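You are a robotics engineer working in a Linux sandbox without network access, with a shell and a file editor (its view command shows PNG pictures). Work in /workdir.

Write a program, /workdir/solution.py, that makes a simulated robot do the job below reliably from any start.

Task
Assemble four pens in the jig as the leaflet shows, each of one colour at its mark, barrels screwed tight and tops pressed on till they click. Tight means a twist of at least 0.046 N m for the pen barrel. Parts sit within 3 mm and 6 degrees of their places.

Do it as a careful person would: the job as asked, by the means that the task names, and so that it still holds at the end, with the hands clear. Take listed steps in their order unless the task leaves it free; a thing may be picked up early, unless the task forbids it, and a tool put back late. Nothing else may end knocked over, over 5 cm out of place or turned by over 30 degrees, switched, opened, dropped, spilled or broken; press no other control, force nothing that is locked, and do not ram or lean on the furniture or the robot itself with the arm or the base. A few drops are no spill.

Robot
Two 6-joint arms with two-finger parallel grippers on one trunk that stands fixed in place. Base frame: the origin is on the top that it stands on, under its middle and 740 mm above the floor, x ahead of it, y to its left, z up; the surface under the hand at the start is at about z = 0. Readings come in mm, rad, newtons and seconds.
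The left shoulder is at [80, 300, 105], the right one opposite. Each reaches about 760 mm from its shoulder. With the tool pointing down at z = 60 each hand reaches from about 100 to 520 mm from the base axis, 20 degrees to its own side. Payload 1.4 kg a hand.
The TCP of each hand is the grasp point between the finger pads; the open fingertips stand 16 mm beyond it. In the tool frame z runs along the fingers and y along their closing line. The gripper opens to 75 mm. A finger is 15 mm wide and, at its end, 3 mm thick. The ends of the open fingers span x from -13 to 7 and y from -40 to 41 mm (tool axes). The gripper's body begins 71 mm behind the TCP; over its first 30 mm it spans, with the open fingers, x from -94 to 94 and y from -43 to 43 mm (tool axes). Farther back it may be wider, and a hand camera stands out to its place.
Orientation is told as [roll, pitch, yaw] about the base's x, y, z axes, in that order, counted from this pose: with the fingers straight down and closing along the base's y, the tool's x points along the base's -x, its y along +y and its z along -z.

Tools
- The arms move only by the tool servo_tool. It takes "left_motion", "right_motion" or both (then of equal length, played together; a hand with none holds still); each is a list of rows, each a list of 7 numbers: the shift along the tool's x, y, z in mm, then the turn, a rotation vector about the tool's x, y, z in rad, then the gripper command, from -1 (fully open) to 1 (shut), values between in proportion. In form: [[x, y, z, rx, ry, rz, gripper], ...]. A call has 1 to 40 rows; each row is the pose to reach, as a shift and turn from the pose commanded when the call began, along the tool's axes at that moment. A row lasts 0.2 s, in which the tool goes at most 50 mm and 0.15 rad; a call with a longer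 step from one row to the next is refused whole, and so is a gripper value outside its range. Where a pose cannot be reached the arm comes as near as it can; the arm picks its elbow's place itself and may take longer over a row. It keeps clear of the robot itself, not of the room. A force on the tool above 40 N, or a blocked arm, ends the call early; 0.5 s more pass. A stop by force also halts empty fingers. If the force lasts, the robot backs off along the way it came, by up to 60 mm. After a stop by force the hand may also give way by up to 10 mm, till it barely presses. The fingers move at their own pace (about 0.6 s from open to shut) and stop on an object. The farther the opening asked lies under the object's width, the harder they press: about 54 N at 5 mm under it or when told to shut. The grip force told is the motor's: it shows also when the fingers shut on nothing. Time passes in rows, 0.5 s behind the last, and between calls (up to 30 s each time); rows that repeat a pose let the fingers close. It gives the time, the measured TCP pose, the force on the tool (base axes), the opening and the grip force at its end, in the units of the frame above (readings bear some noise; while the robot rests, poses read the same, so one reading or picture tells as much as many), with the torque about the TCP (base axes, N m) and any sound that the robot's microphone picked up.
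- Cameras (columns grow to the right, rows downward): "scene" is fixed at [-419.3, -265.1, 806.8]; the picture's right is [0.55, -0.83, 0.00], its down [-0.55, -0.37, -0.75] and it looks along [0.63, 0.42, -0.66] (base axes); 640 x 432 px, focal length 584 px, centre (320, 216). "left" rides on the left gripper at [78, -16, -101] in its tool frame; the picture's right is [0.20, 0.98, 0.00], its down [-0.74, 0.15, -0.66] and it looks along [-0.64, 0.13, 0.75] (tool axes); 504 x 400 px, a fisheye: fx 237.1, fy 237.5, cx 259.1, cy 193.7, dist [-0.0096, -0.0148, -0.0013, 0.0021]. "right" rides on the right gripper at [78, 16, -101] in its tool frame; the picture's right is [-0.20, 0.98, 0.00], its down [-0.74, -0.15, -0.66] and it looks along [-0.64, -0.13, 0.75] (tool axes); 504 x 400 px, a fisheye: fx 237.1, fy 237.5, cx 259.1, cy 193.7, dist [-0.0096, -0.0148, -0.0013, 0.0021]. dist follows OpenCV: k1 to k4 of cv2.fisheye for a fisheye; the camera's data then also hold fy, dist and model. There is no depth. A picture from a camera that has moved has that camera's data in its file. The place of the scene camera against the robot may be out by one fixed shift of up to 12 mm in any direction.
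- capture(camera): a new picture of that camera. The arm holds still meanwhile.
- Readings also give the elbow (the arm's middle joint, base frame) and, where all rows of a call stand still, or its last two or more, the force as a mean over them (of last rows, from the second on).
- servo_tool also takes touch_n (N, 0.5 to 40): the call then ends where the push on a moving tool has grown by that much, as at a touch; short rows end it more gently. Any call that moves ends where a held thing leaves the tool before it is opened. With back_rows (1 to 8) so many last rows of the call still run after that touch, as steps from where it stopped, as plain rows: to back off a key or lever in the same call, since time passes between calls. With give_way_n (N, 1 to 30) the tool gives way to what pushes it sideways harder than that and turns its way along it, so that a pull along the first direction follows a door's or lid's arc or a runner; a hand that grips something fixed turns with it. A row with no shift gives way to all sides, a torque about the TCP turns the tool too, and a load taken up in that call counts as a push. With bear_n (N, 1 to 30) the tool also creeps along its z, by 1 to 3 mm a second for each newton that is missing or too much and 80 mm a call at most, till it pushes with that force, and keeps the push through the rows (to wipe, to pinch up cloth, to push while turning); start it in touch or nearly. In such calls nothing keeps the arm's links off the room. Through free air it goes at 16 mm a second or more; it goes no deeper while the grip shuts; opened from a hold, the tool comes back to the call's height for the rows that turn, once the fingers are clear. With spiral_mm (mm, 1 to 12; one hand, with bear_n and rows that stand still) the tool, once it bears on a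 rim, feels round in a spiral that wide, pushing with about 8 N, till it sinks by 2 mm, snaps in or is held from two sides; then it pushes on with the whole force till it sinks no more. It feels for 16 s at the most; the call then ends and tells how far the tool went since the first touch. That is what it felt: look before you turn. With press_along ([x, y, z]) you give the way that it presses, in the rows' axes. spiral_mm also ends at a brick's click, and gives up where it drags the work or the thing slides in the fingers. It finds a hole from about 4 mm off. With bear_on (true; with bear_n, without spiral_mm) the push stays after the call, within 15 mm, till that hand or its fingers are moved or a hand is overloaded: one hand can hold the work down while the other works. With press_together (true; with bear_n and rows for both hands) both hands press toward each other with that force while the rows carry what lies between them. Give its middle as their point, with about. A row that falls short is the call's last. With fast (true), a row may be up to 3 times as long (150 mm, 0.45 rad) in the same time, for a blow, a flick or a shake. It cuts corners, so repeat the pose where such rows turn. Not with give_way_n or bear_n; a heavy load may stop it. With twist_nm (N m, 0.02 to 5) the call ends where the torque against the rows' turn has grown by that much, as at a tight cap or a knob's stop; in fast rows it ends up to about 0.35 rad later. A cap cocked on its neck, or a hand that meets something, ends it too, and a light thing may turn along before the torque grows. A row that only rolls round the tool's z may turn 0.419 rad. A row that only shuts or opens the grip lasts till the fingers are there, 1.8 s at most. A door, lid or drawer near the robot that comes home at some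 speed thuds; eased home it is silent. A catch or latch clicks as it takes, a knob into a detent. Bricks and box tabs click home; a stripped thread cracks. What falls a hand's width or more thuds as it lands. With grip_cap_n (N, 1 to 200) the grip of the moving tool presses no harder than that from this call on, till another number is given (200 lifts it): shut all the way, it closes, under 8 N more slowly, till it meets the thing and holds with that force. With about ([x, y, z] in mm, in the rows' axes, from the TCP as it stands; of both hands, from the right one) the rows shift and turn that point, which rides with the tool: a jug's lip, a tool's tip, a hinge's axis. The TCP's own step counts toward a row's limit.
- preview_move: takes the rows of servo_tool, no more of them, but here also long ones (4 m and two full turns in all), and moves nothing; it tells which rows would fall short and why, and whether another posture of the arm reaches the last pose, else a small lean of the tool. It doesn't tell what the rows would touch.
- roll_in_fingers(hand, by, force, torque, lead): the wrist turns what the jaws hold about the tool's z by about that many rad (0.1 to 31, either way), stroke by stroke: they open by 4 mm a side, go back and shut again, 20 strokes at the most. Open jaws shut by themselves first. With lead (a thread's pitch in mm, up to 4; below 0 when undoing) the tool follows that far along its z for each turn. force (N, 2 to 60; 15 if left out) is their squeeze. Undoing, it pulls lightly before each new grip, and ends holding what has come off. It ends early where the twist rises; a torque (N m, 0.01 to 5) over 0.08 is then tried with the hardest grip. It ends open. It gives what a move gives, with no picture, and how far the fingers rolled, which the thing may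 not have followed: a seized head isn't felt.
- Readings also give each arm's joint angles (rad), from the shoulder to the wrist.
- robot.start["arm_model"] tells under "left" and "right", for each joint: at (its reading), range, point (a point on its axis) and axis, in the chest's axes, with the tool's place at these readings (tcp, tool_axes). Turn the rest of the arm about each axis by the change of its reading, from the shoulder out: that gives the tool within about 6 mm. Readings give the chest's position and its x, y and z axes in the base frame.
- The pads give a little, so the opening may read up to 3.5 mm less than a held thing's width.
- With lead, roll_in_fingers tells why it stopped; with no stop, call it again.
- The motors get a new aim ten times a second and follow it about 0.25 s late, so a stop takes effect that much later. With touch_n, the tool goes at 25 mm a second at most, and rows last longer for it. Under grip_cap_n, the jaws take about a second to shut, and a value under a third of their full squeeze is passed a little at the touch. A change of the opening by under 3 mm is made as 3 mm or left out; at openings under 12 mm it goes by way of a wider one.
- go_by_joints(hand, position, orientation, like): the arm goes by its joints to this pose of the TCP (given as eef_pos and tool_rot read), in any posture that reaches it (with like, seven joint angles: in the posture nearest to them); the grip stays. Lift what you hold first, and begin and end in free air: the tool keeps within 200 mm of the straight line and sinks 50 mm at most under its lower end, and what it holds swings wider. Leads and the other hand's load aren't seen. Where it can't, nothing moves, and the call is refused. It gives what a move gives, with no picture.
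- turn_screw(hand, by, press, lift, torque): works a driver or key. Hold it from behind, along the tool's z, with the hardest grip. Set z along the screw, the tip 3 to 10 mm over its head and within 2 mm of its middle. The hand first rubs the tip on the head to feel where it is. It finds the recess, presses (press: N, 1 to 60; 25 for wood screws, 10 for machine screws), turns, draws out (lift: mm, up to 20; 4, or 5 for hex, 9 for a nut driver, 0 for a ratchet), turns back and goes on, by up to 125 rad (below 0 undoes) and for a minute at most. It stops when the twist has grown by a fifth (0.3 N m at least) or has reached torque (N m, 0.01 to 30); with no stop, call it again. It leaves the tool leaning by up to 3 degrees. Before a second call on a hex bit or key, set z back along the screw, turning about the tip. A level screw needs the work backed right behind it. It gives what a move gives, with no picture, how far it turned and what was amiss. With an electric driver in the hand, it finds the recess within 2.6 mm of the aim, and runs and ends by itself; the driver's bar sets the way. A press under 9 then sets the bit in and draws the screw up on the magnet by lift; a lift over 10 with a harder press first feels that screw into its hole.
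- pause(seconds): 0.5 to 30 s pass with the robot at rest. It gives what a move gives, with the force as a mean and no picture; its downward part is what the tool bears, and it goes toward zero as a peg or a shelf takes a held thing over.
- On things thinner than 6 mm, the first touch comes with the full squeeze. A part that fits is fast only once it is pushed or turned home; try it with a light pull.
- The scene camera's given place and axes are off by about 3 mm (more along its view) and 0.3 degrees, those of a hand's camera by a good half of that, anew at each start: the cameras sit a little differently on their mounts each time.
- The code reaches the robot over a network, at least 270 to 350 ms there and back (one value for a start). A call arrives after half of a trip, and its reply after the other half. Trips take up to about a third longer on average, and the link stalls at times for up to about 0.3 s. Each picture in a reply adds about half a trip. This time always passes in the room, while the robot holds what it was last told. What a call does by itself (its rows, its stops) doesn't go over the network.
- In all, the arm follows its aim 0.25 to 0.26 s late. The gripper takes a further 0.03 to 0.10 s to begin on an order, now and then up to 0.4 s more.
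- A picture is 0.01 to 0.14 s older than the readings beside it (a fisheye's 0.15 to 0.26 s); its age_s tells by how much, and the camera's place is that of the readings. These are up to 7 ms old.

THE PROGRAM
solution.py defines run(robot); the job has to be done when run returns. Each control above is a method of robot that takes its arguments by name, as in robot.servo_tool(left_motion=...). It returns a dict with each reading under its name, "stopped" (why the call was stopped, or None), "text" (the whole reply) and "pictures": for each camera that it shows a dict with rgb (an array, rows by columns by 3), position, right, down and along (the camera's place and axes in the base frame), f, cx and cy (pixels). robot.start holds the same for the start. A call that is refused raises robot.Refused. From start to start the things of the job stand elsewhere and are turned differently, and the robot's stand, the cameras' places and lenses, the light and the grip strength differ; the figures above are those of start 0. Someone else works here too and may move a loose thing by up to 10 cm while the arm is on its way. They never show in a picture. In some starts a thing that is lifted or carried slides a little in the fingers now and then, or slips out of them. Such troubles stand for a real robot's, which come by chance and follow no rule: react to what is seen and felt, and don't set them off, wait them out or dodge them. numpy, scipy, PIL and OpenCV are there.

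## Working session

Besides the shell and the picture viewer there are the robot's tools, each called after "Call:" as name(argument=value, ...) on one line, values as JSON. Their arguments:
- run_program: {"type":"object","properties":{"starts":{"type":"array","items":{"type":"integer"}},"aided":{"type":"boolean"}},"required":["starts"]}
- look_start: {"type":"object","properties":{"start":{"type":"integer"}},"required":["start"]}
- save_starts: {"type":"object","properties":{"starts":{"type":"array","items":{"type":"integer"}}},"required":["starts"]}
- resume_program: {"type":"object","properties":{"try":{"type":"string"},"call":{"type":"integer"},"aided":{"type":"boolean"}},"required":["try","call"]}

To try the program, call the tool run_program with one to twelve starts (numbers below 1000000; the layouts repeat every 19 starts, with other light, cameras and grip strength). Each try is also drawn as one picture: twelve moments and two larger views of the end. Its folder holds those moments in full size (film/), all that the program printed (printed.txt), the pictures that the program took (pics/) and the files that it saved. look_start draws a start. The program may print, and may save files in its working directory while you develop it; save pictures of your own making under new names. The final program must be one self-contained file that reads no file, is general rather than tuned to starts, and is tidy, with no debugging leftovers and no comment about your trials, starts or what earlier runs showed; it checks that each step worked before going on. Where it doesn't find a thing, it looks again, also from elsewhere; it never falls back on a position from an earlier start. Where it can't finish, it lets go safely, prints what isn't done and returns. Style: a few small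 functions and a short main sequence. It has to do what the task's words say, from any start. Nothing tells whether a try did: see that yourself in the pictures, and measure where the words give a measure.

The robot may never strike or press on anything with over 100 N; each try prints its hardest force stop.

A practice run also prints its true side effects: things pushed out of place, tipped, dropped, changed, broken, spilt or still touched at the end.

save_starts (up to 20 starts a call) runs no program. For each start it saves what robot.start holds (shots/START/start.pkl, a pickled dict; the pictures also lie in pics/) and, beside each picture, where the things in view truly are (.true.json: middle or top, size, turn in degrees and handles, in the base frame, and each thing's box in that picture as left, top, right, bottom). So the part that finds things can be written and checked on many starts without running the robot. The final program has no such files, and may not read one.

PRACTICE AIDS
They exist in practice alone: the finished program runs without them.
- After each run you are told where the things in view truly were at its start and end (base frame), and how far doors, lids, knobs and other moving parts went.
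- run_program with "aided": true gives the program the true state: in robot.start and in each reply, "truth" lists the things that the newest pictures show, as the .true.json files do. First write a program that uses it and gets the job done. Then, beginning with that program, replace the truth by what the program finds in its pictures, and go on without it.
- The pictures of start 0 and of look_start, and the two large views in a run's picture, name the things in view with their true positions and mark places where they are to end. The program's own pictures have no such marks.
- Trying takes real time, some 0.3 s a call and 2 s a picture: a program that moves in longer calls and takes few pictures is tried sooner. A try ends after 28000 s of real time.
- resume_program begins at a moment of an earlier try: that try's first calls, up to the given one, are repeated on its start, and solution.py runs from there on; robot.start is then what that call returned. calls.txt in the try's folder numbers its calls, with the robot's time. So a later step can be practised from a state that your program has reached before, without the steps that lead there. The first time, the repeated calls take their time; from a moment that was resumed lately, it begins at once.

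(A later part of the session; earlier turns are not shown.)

View /tmp/s613.png

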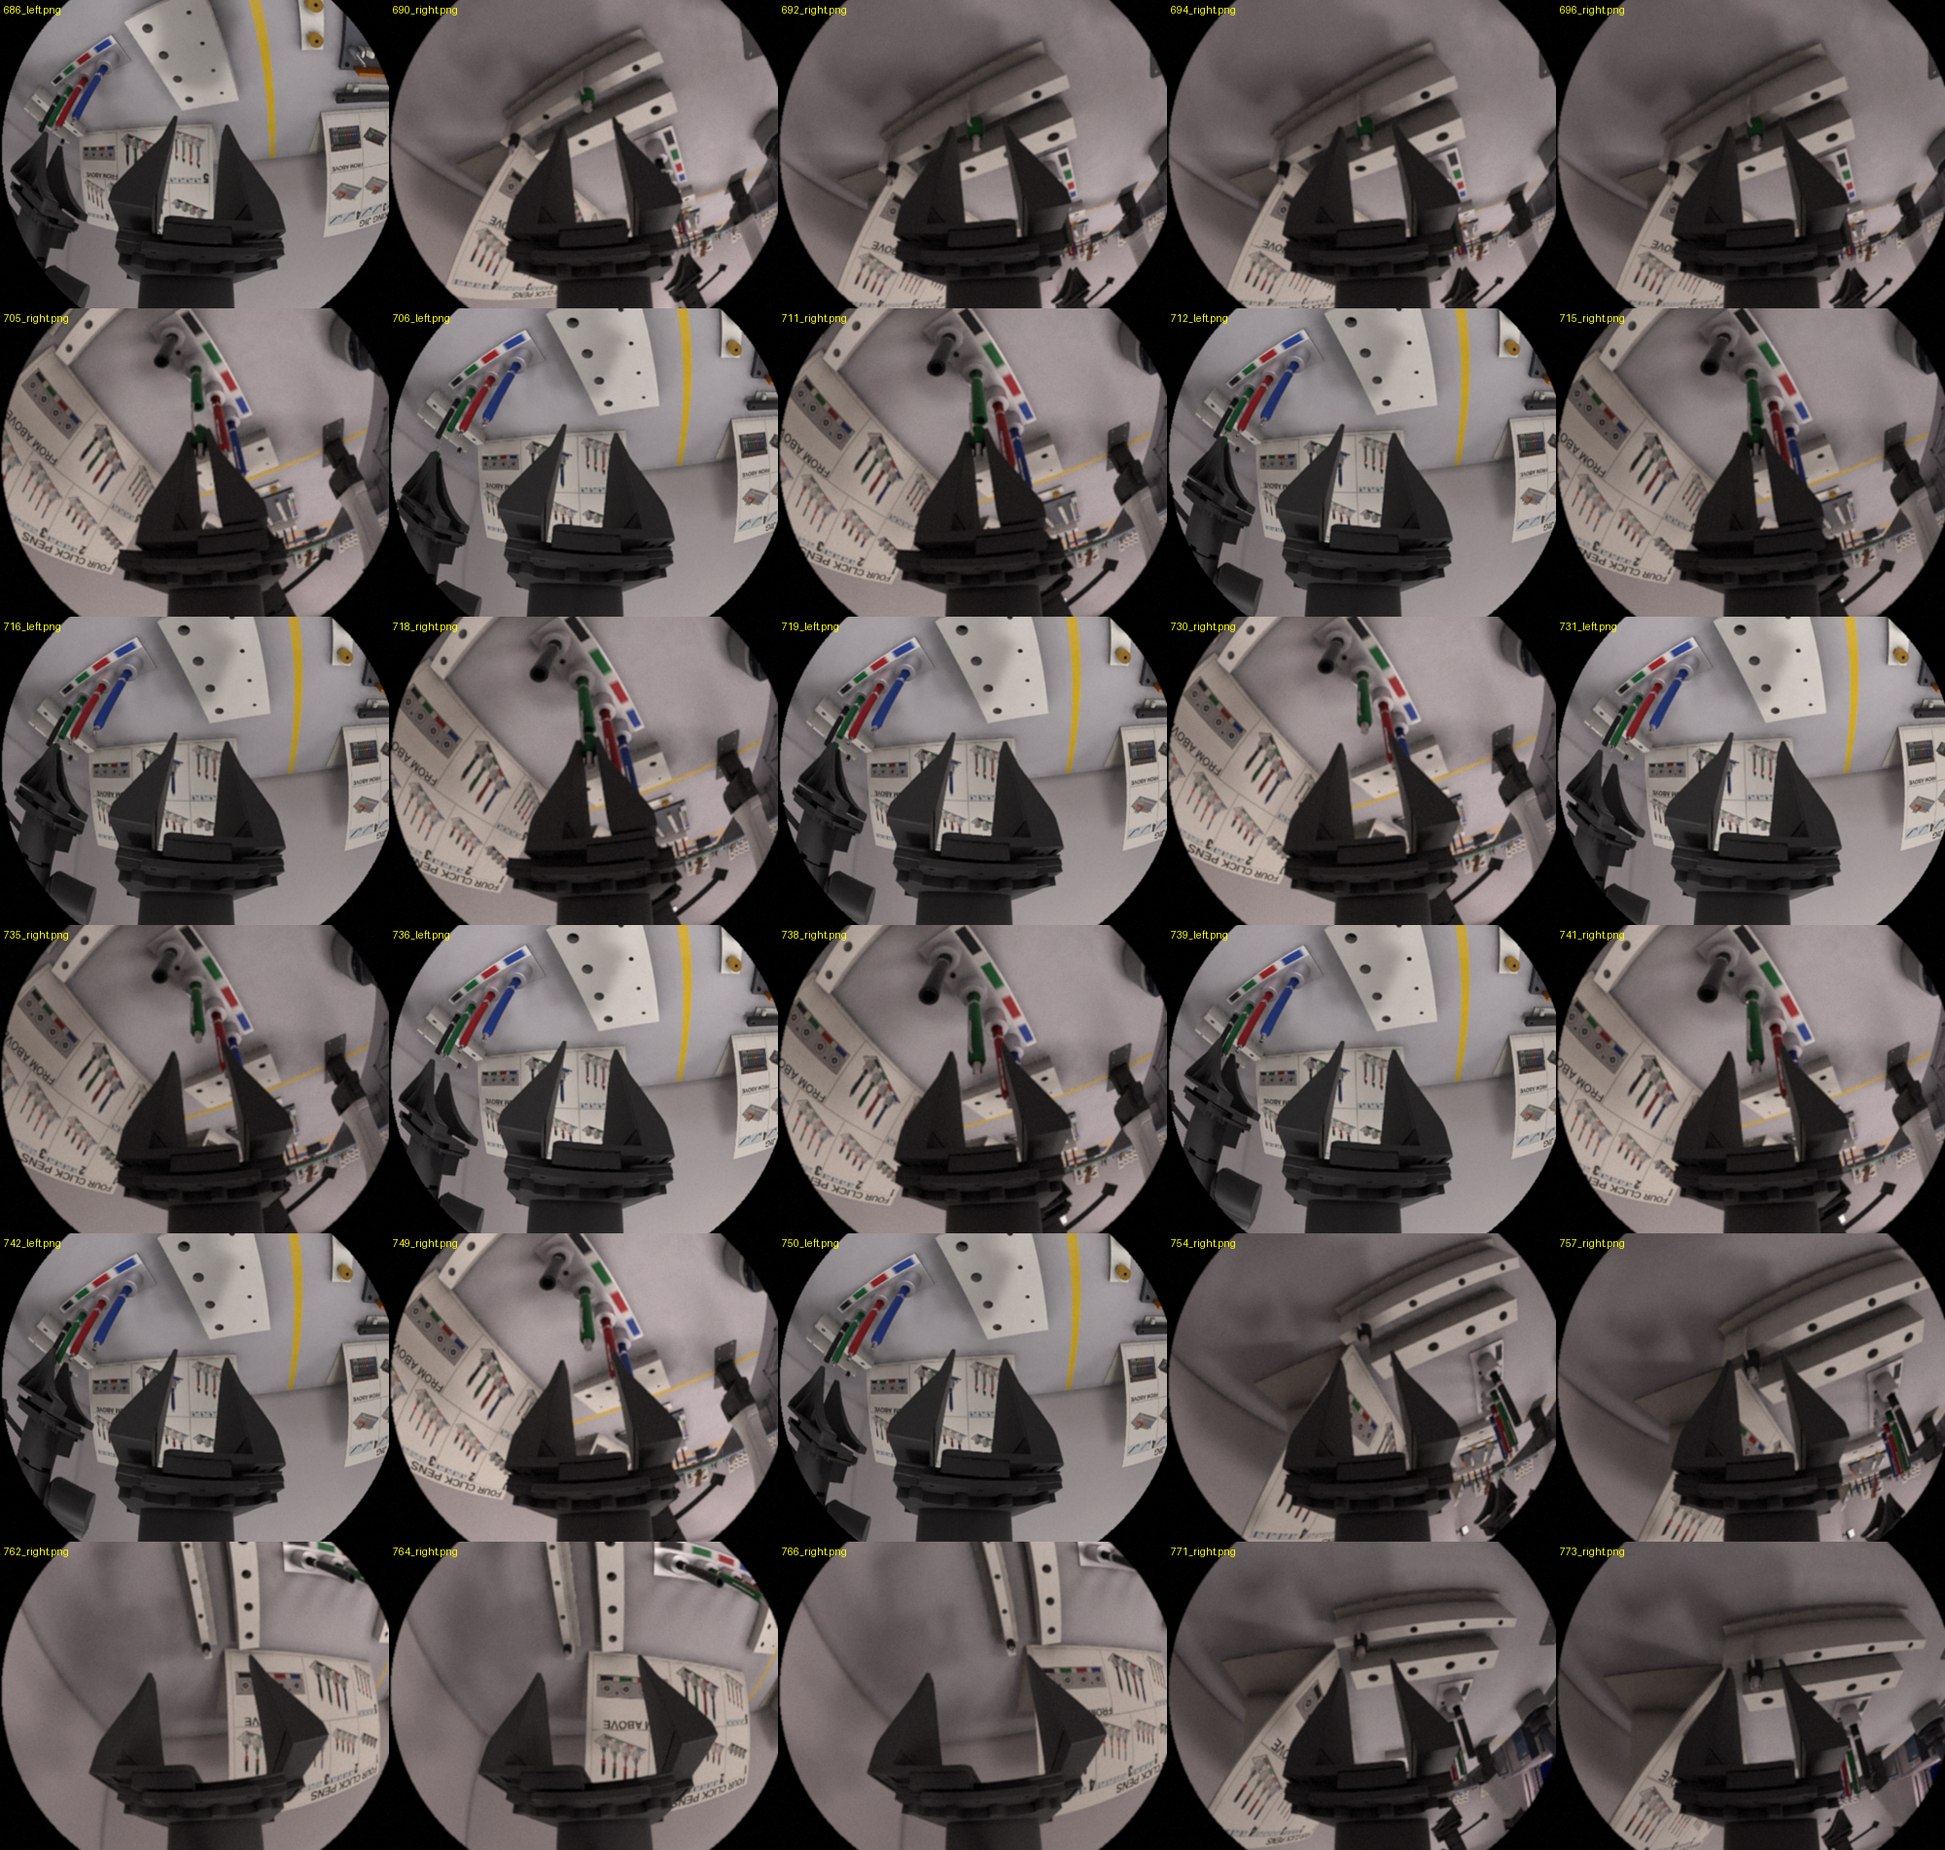

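```bash
sed -n 925,1531p /workdir/solution.py
```

```text
# ---------------------------------------------------------------- the job

# pinch, nose (the end that goes in first): heights on the part. width, squeeze: of the grasp.
# summit (of the pen so far), mouth (what the nose goes into), seat (the part's foot when in): heights over the table.
# slack: the difference in height that tells in from out. symmetry: the turn after which the part fits again.
# headings: of the hand at the rack, turned inward; the best first.
Recipe = namedtuple("Recipe", "pinch nose width squeeze summit mouth seat slack symmetry headings")
RECIPES = {
    "grip": Recipe(42, 0, 12.5, 25, 34, 34, 4, 5, np.pi / 3, (0.6, 1.65, -0.45)),
    "refill": Recipe(86, 0, 4.7, 20, 64, 64, 18, 5, 0.01, (0.5, 0, 1, -0.3, -0.5)),
    "barrel": Recipe(59, 0, 12.8, 25, 116, 64, 59, 2.7, 0.01, (0.7, 1.2, 0.2, 1.7)),
    "top": Recipe(41.5, 22, 12.0, 50, 126, 126, 96.5, 3.5, 2 * np.pi, (1.22, 1.57, 1.92)),
}
HOVER = 14  # of a part's foot over its pen, on arrival
AJAR = 36  # the fingers' opening round a part
STEEP = 1.0  # the hand's lean with a part that it has taken up from lying
SCREWED_SEAT = 56
TIGHT = 0.055  # N m more than a free turn takes; the task asks for 0.046


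def turned(pose, hold, heading, symmetry):
    """A part's pose, turned by whole symmetries till the hand that holds it points nearest to heading."""
    now = bearing(-(pose @ inv(hold))[:3, 0])
    return pose @ frame(turn=Z * symmetry * np.round(wrap(heading - now) / symmetry))


def on_axis(bench, colour, height):
    """An upright pose on a pen's axis, turned as the parts are to be. Only a refill's free end is a guide."""
    socket = bench.socket(colour)
    guide = [socket, *(part.pose for part in bench.pens[colour] if part.kind != "refill" or height > 90)][-1]
    return upright(apply(guide, Z * (height - guide[2, 3])), bearing(socket[:, 1]))


def is_steep(hold):
    return -hold[2, 2] < np.cos(STEEP - 0.12)


def carrying(bench, arm, part, height, hold=None):
    """The tool's pose that puts the held part's nose on its pen's axis at some height."""
    recipe, place = RECIPES[part.kind], on_axis(bench, part.colour, height)
    hold = arm.hold if hold is None else hold
    share, symmetry = (0.6, 0.01) if is_steep(hold) else (1, recipe.symmetry)
    return turned(place, hold, share * arm.heading(place), symmetry) @ frame(-Z * recipe.nose) @ inv(hold)


def plan_grasps(bench, part):
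    """Arms, each with a pose on the part from which it reaches the pen too; the nearest and least leaning first."""
    recipe, start = RECIPES[part.kind], upright(part.point(0), bearing(part.pose[:, 0]))

    def gets_away(arm, grasp):
        return arm.margin(arm.raised(grasp, bench.clearance(arm) + recipe.pinch - 10)) > 0.03

    def choices(arm, heading):
        for tilt in np.arange(0.1, 0.85, 0.04):
            hold = PINCH @ inv(attitude(heading * (part.kind == "top"), tilt)) @ frame(-Z * recipe.pinch)
            grasp = turned(start, hold, heading, recipe.symmetry) @ inv(hold)
            end = carrying(bench, arm, part, recipe.summit + recipe.nose + HOVER, hold)
            cramp = max(0.09 - min(map(arm.margin, (grasp, frame(35 * Z) @ grasp, end))), 0)
            if cramp < 0.05 and bench.has_room(grasp, AJAR, part) and gets_away(arm, grasp):
                far = max(norm(pose[:2, 3] - arm.pivots[0, :2]) for pose in (grasp, end))
                yield tilt + far / 500 + 20 * cramp, frame(-apply(start, Z * recipe.pinch)) @ grasp
                if not cramp:
                    return

    plans = []
    for arm, (rank, inward) in itertools.product(bench.arms, enumerate(recipe.headings)):
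        if start[1, 3] * arm.outward > -CROSSING:
            best = sorted(choices(arm, -arm.outward * inward), key=first)[:1]
            plans += [(cost + 0.15 * rank, arm, grasp) for cost, grasp in best]
    if not plans:
        raise Trouble("it is out of reach")
    return [plan[1:] for plan in sorted(plans, key=first)]


def approach(bench, arm, part, grasp, pinch, opening=AJAR):
    """Brings the open fingers round a part. grasp is the tool's pose about the point to pinch."""
    def goal():
        return frame(part.point(pinch)) @ grasp

    seated = part in bench.pens[part.colour]
    loose = [] if seated else [play_at_rest(part, 1)]
    slack = np.array((2.5, 1.5, 2.5) if lies(part) else (1.7, 0.35, 1.5))
    arm.opening = opening
    bench.go(arm, arm.raised(goal(), goal()[2, 3] + 35))
    for tries in range(11):
        bench.look([arm, bench.other(arm)] if seated else [arm], part.colour, loose)
        if bench.support[part] < 5:
            part.missing = not seated
            raise Trouble("it is not where it was seen")
        if (abs(apply(inv(arm.pose), goal()[:3, 3])) < slack + tries ** 2 / 200).all():
            return
        arm.settle(arm.line(goal(), 6))
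    raise Trouble("the hand does not come to rest at it")


def check_hold(arm, part):
    if abs(arm.width - RECIPES[part.kind].width) > 2:
        part.missing, arm.held = arm.held is part, None
        raise Trouble("it is not in the fingers")


def take(arm, part, force):
    """Shuts the fingers on a part; on a top softly at first, as a knock from one finger would turn its clip."""
    arm.hold = inv(arm.pose) @ part.pose
    arm.hold[1, 3] -= apply(arm.hold, Z * RECIPES[part.kind].pinch)[1]
    if part.kind == "top":
        arm.grip(RECIPES["top"].width + 5)
        arm.grip(0, 3.5)
    arm.grip(0, force)
    check_hold(arm, part)


def let_go(arm):
    arm.grip(AJAR)
    arm.held = None
    arm.lift(30, 8)


def at_thread(bench, part):
    """Whether a barrel is down at its grip. Lifted far from there, it might take the grip along."""
    return part.kind == "barrel" and bench.at_pen(part) and part.point(0)[2] < RECIPES["barrel"].mouth + 15


def draw_out(bench, arm, part):
    """Lifts a held part straight out of its rack or its pen."""
    if not bench.at_pen(part):
        arm.lift(36, 6)
    elif not at_thread(bench, part):
        arm.lift(RECIPES[part.kind].summit + HOVER - part.point(0)[2], 5)


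def pick(bench, part, attempt):
    """Takes a part from its rack, or from a pen where it sits badly; returns the arm that holds it."""
    recipe, plans = RECIPES[part.kind], plan_grasps(bench, part)
    arm, grasp = plans[attempt % len(plans)]
    approach(bench, arm, part, grasp, recipe.pinch)
    take(arm, part, recipe.squeeze)
    arm.held = part
    draw_out(bench, arm, part)
    check_hold(arm, part)
    return arm


def nose(arm, part):
    return apply(arm.pose @ arm.hold, Z * RECIPES[part.kind].nose)


def miss(bench, arm, part, height):
    """How far the held part's nose is beside its pen's axis at a height."""
    return (nose(arm, part) - on_axis(bench, part.colour, height)[:3, 3]) * (1, 1, 0)


def line_up(bench, arm, part, mouth):
    """Hovers the held part's nose just over what it goes into, at that height."""
    for tries in range(6):
        for _ in range(3):
            arm.settle(arm.line(carrying(bench, arm, part, mouth + 6), 8))
            if norm(miss(bench, arm, part, mouth)) < 1.1:
                break
        check_hold(arm, part)
        bench.look([arm, bench.other(arm)], part.colour)
        if norm(miss(bench, arm, part, mouth)) < 1.4 + 0.3 * tries:
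            return
    raise Trouble("the hand does not come to rest over its pen")


def lower(bench, arm, part, height, pace, aside=(0, 0, 0), **manner):
    """Moves the nose along the pen's axis toward a height; returns the height that it gets to."""
    arm.move(arm.line(frame(aside) @ carrying(bench, arm, part, height), pace), **manner)
    check_hold(arm, part)
    return nose(arm, part)[2]


def feel(bench, arm, part, height):
    """Rubs the nose round on the rim that it bears on, out and back in a spiral, so that it can drop in."""
    pose, steps = carrying(bench, arm, part, height) @ arm.hold, np.arange(61)
    shifts = np.interp(steps, (0, 36, 60), (0.3, 2.5, 0)) * np.exp(1j * steps * np.pi / 4)
    twists = 0.2 * np.sin(steps * np.pi / 10)
    arm.move(arm.through(frame((shift.real, shift.imag, 0)) @ pose @ frame(turn=Z * twist) @ inv(arm.hold)
                         for shift, twist in zip(shifts, twists)), shake=0.8)


def enter(bench, arm, part, mouth):
    """Eases the nose into what lies at a height, and tells whether it went in.

    A refill's point could slide off the narrow rim if rubbed on it, so it comes down anew, aimed against its drift."""
    def sinks(aside=(0, 0, 0)):
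        return lower(bench, arm, part, mouth - 9, 1.5, aside) < mouth - RECIPES[part.kind].slack

    line_up(bench, arm, part, mouth)
    sunk, drift = sinks(), miss(bench, arm, part, mouth)
    if part.kind == "refill" and (not sunk or norm(drift) > 3.5):
        lower(bench, arm, part, mouth + 7, 3)
        line_up(bench, arm, part, mouth)
        return sinks(-drift / 2) and norm(miss(bench, arm, part, mouth)) < 3.5
    if not sunk:
        feel(bench, arm, part, mouth - 6)
    return sunk or sinks()


def lead_in(bench, arm, part):
    """Brings a barrel down over the refill, or a top's clip down beside the barrel."""
    recipe = RECIPES[part.kind]
    if part.kind == "barrel":
        if not enter(bench, arm, part, recipe.summit):
            raise Trouble("it does not go over the refill")
        lower(bench, arm, part, recipe.mouth + 14, 4)
    if part.kind == "top":
        aside = frame(2 * -part.pose[:3, 1] * (1, 1, 0))
        arm.settle(arm.line(aside @ carrying(bench, arm, part, recipe.mouth + recipe.nose + 6)))
        arm.move(arm.line(aside @ carrying(bench, arm, part, recipe.mouth + 8), 3))


def slide_home(bench, arm, part):
    """Slides a part down to its seat, jiggling it; a grip is twisted till its hexagon takes."""
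    recipe = RECIPES[part.kind]
    bottom = recipe.seat + recipe.nose
    if recipe.mouth > bottom + 24:
        lower(bench, arm, part, bottom + 14, 4)
    lower(bench, arm, part, bottom - 4, 1.5, shake=0.6, rest=6)
    if is_steep(arm.hold):
        return True
    for angle in (0, 0.1, -0.1, 0.25, -0.25, 0.5, -0.5) if part.kind == "grip" else ():
        if nose(arm, part)[2] > bottom + 3:
            pose = carrying(bench, arm, part, bottom - 4) @ arm.hold @ frame(turn=Z * angle) @ inv(arm.hold)
            arm.move(arm.line(pose, swing=0.03), shake=1, rest=10)
    return click(bench, arm, part) if part.kind == "top" else nose(arm, part)[2] < bottom + recipe.slack


def set_upright(bench, arm, top):
    """Brings a gripped top, and with it the pen, over the middle of the socket, which has some play."""
    socket = bench.socket(top.colour)
    goal = upright(apply(socket, Z * RECIPES["top"].seat), bearing(socket[:, 1])) @ inv(arm.hold)
    for _ in range(4):
        arm.settle(arm.line(goal))
        if norm((arm.pose - goal)[:2, 3]) < 0.7:
            return


def click(bench, arm, top):
    """Presses a top harder and harder till it is heard to snap in."""
    posture = arm.joints
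    for force in (14, 22, 28, 34, 38):
        arm.press(posture, force)
        if "snap" in arm.heard:
            break
    arm.press(posture, 0)
    if "snap" in arm.heard:
        set_upright(bench, arm, top)
    return "snap" in arm.heard


def insert(bench, arm, part):
    recipe, far = RECIPES[part.kind], not at_thread(bench, part)
    if far:
        bench.go(arm, carrying(bench, arm, part, recipe.summit + recipe.nose + HOVER))
        check_hold(arm, part)
    bench.stand_by(bench.other(arm), on_axis(bench, part.colour, recipe.summit))
    bench.look([arm, bench.other(arm)], part.colour)
    if far:
        lead_in(bench, arm, part)
    for _ in range(3):
        if enter(bench, arm, part, recipe.mouth) and slide_home(bench, arm, part):
            return let_go(arm)
        lower(bench, arm, part, recipe.mouth + 7, 3)
    raise Trouble("it does not go in")


def sits(bench, part):
    """Whether a part is seen to sit in its pen. One that stands too high is noted as loose there."""
    recipe, pen = RECIPES[part.kind], bench.pens[part.colour]
    if part not in pen and bench.at_pen(part) and not bench.holder(part):
        bench.seat(part, recipe.seat)
        bench.look(bench.by_distance(part.pose), part.colour)
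        score, rise = max((match(bench.views, part, frame(up * Z) @ part.pose, bench.bodies), up)
                          for up in range(0, 24, 2))
        snapped = any("snap" in arm.heard for arm in bench.arms)
        if not (snapped if part.kind == "top" else score > 0.3 and rise < recipe.slack):
            bench.unseat(part, rise)
    return part in pen


def add(bench, part, attempt):
    if part.missing:
        search(bench, part)
    if not sits(bench, part):
        for arm in bench.arms:
            arm.heard = ""
        insert(bench, bench.holder(part) or (pick_up if lies(part) else pick)(bench, part, attempt), part)
        if not sits(bench, part):
            raise Trouble("it does not sit right")


def screw(bench, barrel, attempt):
    """Turns a barrel down in strokes, till the fingers slip on it at more than the twist that is asked.

    The first strokes tell what a free turn takes; if it may be tight already, they are made with open fingers."""
    socket, idle = bench.socket(barrel.colour), 4 * (attempt > 0)

    def grasp(roll, height):
        return frame(apply(socket, Z * height)) @ attitude(arm.heading(socket) + roll, tilt) @ inv(PINCH)

    for tilt, arm in itertools.product(np.arange(0, 0.4, 0.04), bench.by_distance(socket)):
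        if arm.margin(grasp(0, 109)) > 0.07:
            break
    bench.park(bench.other(arm))
    approach(bench, arm, barrel, attitude(arm.heading(socket), tilt) @ inv(PINCH), 50)
    twists = []
    for stroke in range(-idle, 16):
        arm.roll(grasp(1.45, 109), 0.26, 32)
        squeeze = np.interp(stroke, (6, 7, 12), (28, 42, 54))
        twists.append(arm.roll(grasp(-1.45, 106), 0.2, 32 * (stroke < 0), squeeze))
        spare = np.interp(stroke, (8, 13), (0.03, 0))
        tight = stroke >= 8 and np.mean(twists[-3:]) - np.median(twists[:5]) > TIGHT + spare
        if tight:
            break
    arm.roll(grasp(0, 109), 0.26, AJAR)
    bench.seat(barrel, SCREWED_SEAT)
    if not tight:
        raise Trouble("it does not get tight")


def cap(bench, top, attempt):
    """Fits a top; as the push leaves the pen leaning, takes it again lightly and sets it upright."""
    add(bench, top, attempt)
    plans = plan_grasps(bench, top)
    arm, grasp = plans[attempt // 2 % len(plans)]
    bench.stand_by(bench.other(arm), top.pose)
    approach(bench, arm, top, grasp, RECIPES["top"].pinch)
    take(arm, top, 15)
    set_upright(bench, arm, top)
    let_go(arm)
    bench.look([arm, bench.other(arm)], top.colour)
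    place = apply(bench.socket(top.colour), Z * top.point(30)[2])
    if norm((top.point(30) - place)[:2]) > 1.6 + 0.15 * attempt:
        raise Trouble("its pen leans")


def back_off(bench, arm):
    """After trouble, draws a held part out of its pen; any other hand lets go and gets out of the way."""
    if arm.held:
        arm.held.pose = arm.pose @ arm.hold
        with suppress(Trouble):
            check_hold(arm, arm.held)
    if not arm.opening and (not arm.held or at_thread(bench, arm.held) or "snap" in arm.heard):
        let_go(arm)
    if arm.held:
        draw_out(bench, arm, arm.held)
    else:
        bench.park(arm)


def put_back(bench, arm, place):
    """Sets the held part down, in its rack or on the table."""
    try:
        bench.go(arm, frame(40 * Z) @ place @ inv(arm.hold))
        for _ in range(2):
            bench.look([arm], arm.held.colour)
            arm.settle(arm.line(frame(36 * Z) @ place @ inv(arm.hold)))
        arm.move(arm.line(place @ inv(arm.hold), 1.5), shake=1, rest=8)
    finally:
        arm.held.pose = place
        let_go(arm)


# ---------------------------------------------------------------- fallen parts

FINGERTIP = frame(15.5 * Z)
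CAMERA = block((5, 96), (-36, 36), (-125, -80))
LEAFLET = Solid([(x, y, z) for x, z in ((200, 0), (340, 300), (340, 0)) for y in (-999, 999)])  # from the jig
WORK_AREA = (220, 300)  # each way from the jig
SWEEP = [np.array([x, y, 0]) for x in (-70, 90) for y in (-240, -80, 80, 240)]


def lies(part):
    return part.pose[2, 2] < 0.7


def waist(part):
    """The height on a part of the middle of its colour."""
    heights = part.solids[0].points[:, 2]
    return (heights.min() + heights.max()) / 2


def on_side(point, direction, height):
    """A lying pose with a part's given height at a point; its x points down."""
    return frame(point, Z * direction) @ frame(turn=Y * np.pi / 2) @ frame(-Z * height)


def play_at_rest(part, scale):
    if lies(part):
        return play_of([part], part.pose @ frame(Z * waist(part)), [scale] * 3, [scale / 50, scale / 200, 0])
    return play_of([part], part.pose, (scale / 2, scale / 2, scale - 1), (0.01, 0.01, 0))


def stray_poses(view, part, bodies):
    """How a part would stand or lie, on the table or a rack, to make a patch that no known body explains."""
    mask = (view.labels == COLOURS.index(part.colour)).astype(np.uint8)
    for body in bodies:
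        for solid in (s for s in body.solids if s.dark and body.colour == part.colour):
            cv2.fillConvexPoly(mask, cv2.convexHull(view.project(apply(body.pose, solid.points)).astype(np.int32)), 0)
    _, numbers, stats, _ = cv2.connectedComponentsWithStats(cv2.morphologyEx(mask, cv2.MORPH_OPEN, np.ones((3, 3))))
    _, foot, height = ROWS[part.kind]
    for k, floor in itertools.product(np.flatnonzero((stats[:, 4] > 40) & (stats[:, 4] < 2000)), (0, 30)):
        pixels = np.argwhere(numbers == k)[:, ::-1]
        yield upright(view.drop(pixels, floor + height).mean(0) + Z * (foot - height), bearing(part.pose[:, 0]))
        points = view.drop(pixels, floor + RECIPES[part.kind].width / 2)
        yield on_side(points.mean(0), bearing(np.linalg.eigh(np.cov(points.T))[1][:, -1]), waist(part))


def glint(view, part):
    """How far a part's bare nose stands out in a view: brighter than both its sides, or, a refill's, darker."""
    across = np.cross(part.pose[:3, 2], part.point(0) - view.pose[:3, 3])
    nose_length, radius = part.solids[0].points[:, 2].min(), RECIPES[part.kind].width / 2 + 0.8
    points = apply(part.pose, np.outer(np.linspace(0.25, 0.85, 15) * nose_length, Z))
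    pixels = view.project(points[:, None] + np.outer(np.linspace(-radius, radius, 13), across / norm(across)))
    ink = map_coordinates(view.ink, pixels.T[::-1], order=1, mode="nearest")
    brighter, darker = ink.max(0) - ink[[0, -1]].max(0), ink[[0, -1]].min(0) - ink.min(0)
    return np.median(brighter + darker * (1 if part.kind == "refill" else 0.1))


def spot(bench, views, part, hints=()):
    """The likeness and pose of a missing part, as some views bear them out best.

    Which way round it lies shows in a grip's tapered outline and in the others' bare noses."""
    def settled(pose):
        stray = Body(part.kind, part.colour, part.solids, pose)
        freedom = play_at_rest(stray, 3)
        align(views, [stray], [stray, *bench.bodies], freedom)
        support = fit(views, [stray], [stray, *bench.bodies], [freedom])[stray]
        score = np.mean(sorted(match([view], part, stray.pose, bench.bodies) for view in views)[-2:])
        cue = score + support / 500 if part.kind == "grip" else sum(glint(view, stray) for view in views)
        return score, cue, stray

    guesses = [on_axis(bench, part.colour, RECIPES[part.kind].seat + rise) for rise in (0, 8, 16)]
    guesses += [pose for pose in stray_poses(views[-1], part, bench.bodies)
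                if (abs(apply(pose, Z * waist(part)) - bench.middle)[:2] < WORK_AREA).all()]
    guesses.sort(key=lambda pose: match(views[-1:], part, pose, bench.bodies))
    best = max(map(settled, [*guesses[-5:], *hints]), key=first)
    if lies(best[2]):
        best = max(best, settled(best[2].pose @ frame(2 * waist(part) * Z, np.pi * X)), key=itemgetter(1))
    return best[0], best[2].pose


def look_down(bench, part, point):
    """A view from over a place on the table."""
    place = frame(np.clip(point, (170, -340, 0), (340, 340, 0)))
    arm = bench.by_distance(place)[0]
    arm.opening = OPEN
    bench.go(arm, arm.raised(place @ attitude(0.6 * arm.heading(place), 0), bench.clearance(arm)))
    bench.look([arm], part.colour)
    return bench.views[0]


def search(bench, part):
    """Looks over the table for a missing part, from where it was last known outward."""
    for point in [part.point(0), *sorted(SWEEP + bench.middle, key=lambda point: norm(point - part.point(0)))]:
        views = [look_down(bench, part, point)]
        score, pose = spot(bench, views, part)
        if score > 0.4:
            views += [look_down(bench, part, apply(pose, Z * waist(part)) + Y * side) for side in (35, -35)]
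            score, pose = spot(bench, views, part, [pose])
            if score > 0.55:
                part.pose, part.missing = pose, False
                print(f"{part}: found again" + "; which way its clip points is not known" * (part.kind == "top"))
                for arm in bench.arms:
                    bench.park(arm)
                return
    raise Trouble("it is nowhere to be seen")


def table_hold(part, tilt, back=0):
    """A lying part's pose in a hand whose fingertips touch the table. A tilt below 0 turns the hand round."""
    recipe = RECIPES[part.kind]
    tip = (recipe.width / 2 - 6 * abs(np.cos(tilt)), 0, recipe.pinch * (1 - back))
    return FINGERTIP @ inv(frame(tip) @ attitude(np.pi * (tilt < 0), tilt))


def can_take(bench, arm, part, tool):
    """Whether a hand can come down to a pose at a lying part."""
    def has_room(rise):
        hand = Body("hand", "black", shape, arm.raised(tool, tool[2, 3] + rise))
        return all(hand.gap(body) > 1 + 4 * (body.kind in RECIPES) for body in around if body is not part)

    shape, height = hand_shape(RECIPES[part.kind].width + 8) + [CAMERA], bench.clearance(arm)
    around = [Body("fixture", "black", [LEAFLET], frame(bench.middle)), *bench.landmarks]
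    return (tool[1, 3] * arm.outward > -CROSSING and arm.margin(tool) > 0.06 and all(map(has_room, (4, 25, 50, 75)))
            and arm.margin(arm.raised(tool, height + 60)) > 0.03 and arm.allows(tool, height))


def takers(bench, part):
    """The arms that could stand a part in its pen, holding it steeply."""
    recipe, hold = RECIPES[part.kind], table_hold(part, STEEP)
    return [arm for arm in bench.by_distance(part.pose)
            if arm.allows(carrying(bench, arm, part, recipe.seat - 9, hold), bench.clearance(arm) + recipe.pinch)]


def clear_place(bench, arm, part, hold, arms):
    """Where a hand can lay a part down behind the jig so that one of some arms can take it steeply."""
    recipe = RECIPES[part.kind]
    for depth, angle, side, taker in itertools.product((110, 85, 135), (1.05, 1.25), (0, 50, -50), arms):
        place = on_side(bench.middle + (depth, side, recipe.width / 2), angle * taker.outward, recipe.pinch)
        laid = Body(part.kind, part.colour, part.solids, place)
        if (all(laid.gap(body) > 10 for body in bench.landmarks if body is not part)
                and can_take(bench, arm, part, place @ inv(hold))
                and can_take(bench, taker, part, place @ inv(table_hold(part, STEEP)))):
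            return place
    raise Trouble("there is no room to lay it down")


def grab(bench, arm, part, tool, hold):
    """Takes a lying part with the fingertips on the table."""
    recipe = RECIPES[part.kind]
    above = frame((recipe.width + 4) * Z - part.point(recipe.pinch)) @ tool
    approach(bench, arm, part, above, recipe.pinch, recipe.width + 8)
    arm.lift(-recipe.width - 16, 2)
    height = (tool @ hold + (arm.pose - tool) @ FINGERTIP)[2, 3]
    part.pose = frame_of((*part.point(0)[:2], height), (tool @ hold)[:3, :3].T)
    take(arm, part, recipe.squeeze)
    arm.held = part
    arm.lift(45, 6)
    check_hold(arm, part)


def ways_to_take(bench, part, holds, arms):
    """Arms that can get a lying part into one of some holds, each with the tool's pose; it may lean sideways."""
    for lean, hold, arm in itertools.product((0, 0.3, -0.3), holds, arms):
        tool = part.pose @ frame(turn=Z * lean) @ inv(hold)
        if can_take(bench, arm, part, tool):
            yield arm, tool, hold


def shift(bench, part, arms):
    """Moves a lying part to a clear place, where it shows better which way round it is."""
    holds = [table_hold(part, tilt * side, back)
             for back in (0.3, 0.5, 0, 0.7) for tilt in (1.57, 1.3, 1.85, 1.0, 2.15) for side in (1, -1)]
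    for arm, tool, hold in ways_to_take(bench, part, holds, bench.by_distance(part.pose)):
        try:
            place = clear_place(bench, arm, part, hold, arms)
        except Trouble:
            continue
        grab(bench, arm, part, tool, hold)
        put_back(bench, arm, place)
        part.missing = True
        return search(bench, part)


def pick_up(bench, part, attempt):
    """Takes up a lying part so that it can be stood in its pen; returns the arm that holds it."""
    if part.kind == "top":
        raise Trouble("it has fallen over, and its clip cannot be set from there")
    steep, arms = [table_hold(part, STEEP)], takers(bench, part)
    if not any(ways_to_take(bench, part, steep, arms)):
        shift(bench, part, arms)
    for arm, tool, hold in ways_to_take(bench, part, steep, arms):
        grab(bench, arm, part, tool, hold)
        return arm
    raise Trouble("it lies where the fingers cannot get at it")


# ---------------------------------------------------------------- the sequence

def persist(step, bench, part):
    """Tries a step a few times and tells whether it worked."""
    place = part.pose
    for attempt in range(6):
        try:
            step(bench, part, attempt)
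            return True
        except Trouble as trouble:
            print(f"{part}: {trouble}")
            for arm in sorted(bench.arms, key=lambda arm: -arm.opening):
                with suppress(Trouble):
                    back_off(bench, arm)
    if arm := bench.holder(part):
        with suppress(Trouble):
            put_back(bench, arm, clear_place(bench, arm, part, arm.hold, [arm]) if is_steep(arm.hold) else place)
    return False


def assemble(bench):
    """The leaflet's steps, each for all four pens. Returns the pens that got stuck, with the step."""
    stuck = {}
    for step, kind in (add, "grip"), (add, "refill"), (add, "barrel"), (screw, "barrel"), (cap, "top"):
        rack = bench.rows[kind][0].pose
        for colour in sorted(COLOURS, key=lambda colour: -norm((bench.socket(colour) - rack)[:2, 3])):
            if colour not in stuck and not persist(step, bench, bench.part(kind, colour)):
                stuck[colour] = f"{'tightening' if step is screw else 'fitting'} its {kind}"
    return stuck


def run(robot):
    bench = Bench(robot)
    try:
        bench.survey()
        stuck = assemble(bench)
    except Trouble as trouble:
        stuck = dict.fromkeys(COLOURS, f"the start: {trouble}")
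    for arm in bench.arms:
        arm.opening = OPEN
        with suppress(Trouble):
            bench.park(arm)
    for colour, step in stuck.items():
        print(f"Not done: the {colour} pen, from {step}")
    if not stuck:
        print("All four pens are assembled.")
```

```bash
cd /workdir; cmp solution.py runs/045_start623/solution.py && echo same; grep -nE "open\(|pickle|truth|imwrite|\.save\(|start ?[0-9]|trial|debug|TODO|sleep" solution.py; grep -n "print(" solution.py; grep -nE "^(import|from) " solution.py; grep -n "#" solution.py | cut -c1-170 | head -60
```

```text
same
363:        trials = best[random.integers(len(best), size=800)]
364:        trials = np.r_[best, trials + spread * random.normal(size=trials.shape)]
365:        cost = 2 * ((freedom.amount + trials) ** 2).sum(1)
367:            column, row = np.moveaxis(pixels[..., None] + slopes @ trials.T, 1, 0)
370:        best = trials[np.argsort(cost)[:12]]
1390:                print(f"{part}: found again" + "; which way its clip points is not known" * (part.kind == "top"))
1496:            print(f"{part}: {trouble}")
1529:        print(f"Not done: the {colour} pen, from {step}")
1531:        print("All four pens are assembled.")
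7:import itertools
8:from collections import namedtuple
9:from contextlib import suppress
10:from operator import itemgetter
12:import cv2
13:import numpy as np
14:from scipy.linalg import expm
15:from scipy.ndimage import map_coordinates
16:from scipy.optimize import least_squares, linear_sum_assignment
17:from scipy.spatial import ConvexHull
18:from scipy.spatial.transform import Rotation
30:# ---------------------------------------------------------------- geometry
82:# ---------------------------------------------------------------- shapes
140:# Each kind stands in a row of four: pitch, height of the feet, height of the colour in view.
187:# ---------------------------------------------------------------- pictures
389:            slopes = np.c_[slopes, np.full(len(misses), 0.2)]  # blur widens or narrows all outlines
397:# ---------------------------------------------------------------- arms
399:FRICTION = np.array([12, 20, -25, 18, 11, -13]) / 1000  # how far each joint trails its command, rad
400:STIFFNESS = np.array([80, 80, 80, 10, 10, 10]) * 1000  # N mm per rad
401:WRIST_LAG = np.array([0, 0, 0, 0.6, 0.6, 0.6])  # rows by which the wrist is later than the arm
402:STRETCHED = 0.7  # the elbow's angle at which the arm is as good as straight
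404:PINCH = frame(8 * Z)  # the middle of the pads, in the tool's frame
655:# ---------------------------------------------------------------- finding things
657:# Where the left hand looks from (x, y, z, heading); the right one does so mirrored.
660:ROOM = 230  # kept between the two hands
661:CROSSING = 240  # how far a hand may go over to the other one's side
926:# ---------------------------------------------------------------- the job
928:# pinch, nose (the end that goes in first): heights on the part. width, squeeze: of the grasp.
929:# summit (of the pen so far), mouth (what the nose goes into), seat (the part's foot when in): heights over the table.
930:# slack: the difference in height that tells in from out. symmetry: the turn after which the part fits again.
931:# headings: of the hand at the rack, turned inward; the best first.
939:HOVER = 14  # of a part's foot over its pen, on arrival
940:AJAR = 36  # the fingers' opening round a part
941:STEEP = 1.0  # the hand's lean with a part that it has taken up from lying
943:TIGHT = 0.055  # N m more than a free turn takes; the task asks for 0.046
1291:# ---------------------------------------------------------------- fallen parts
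1295:LEAFLET = Solid([(x, y, z) for x, z in ((200, 0), (340, 300), (340, 0)) for y in (-999, 999)])  # from the jig
1296:WORK_AREA = (220, 300)  # each way from the jig
1486:# ---------------------------------------------------------------- the sequence
```

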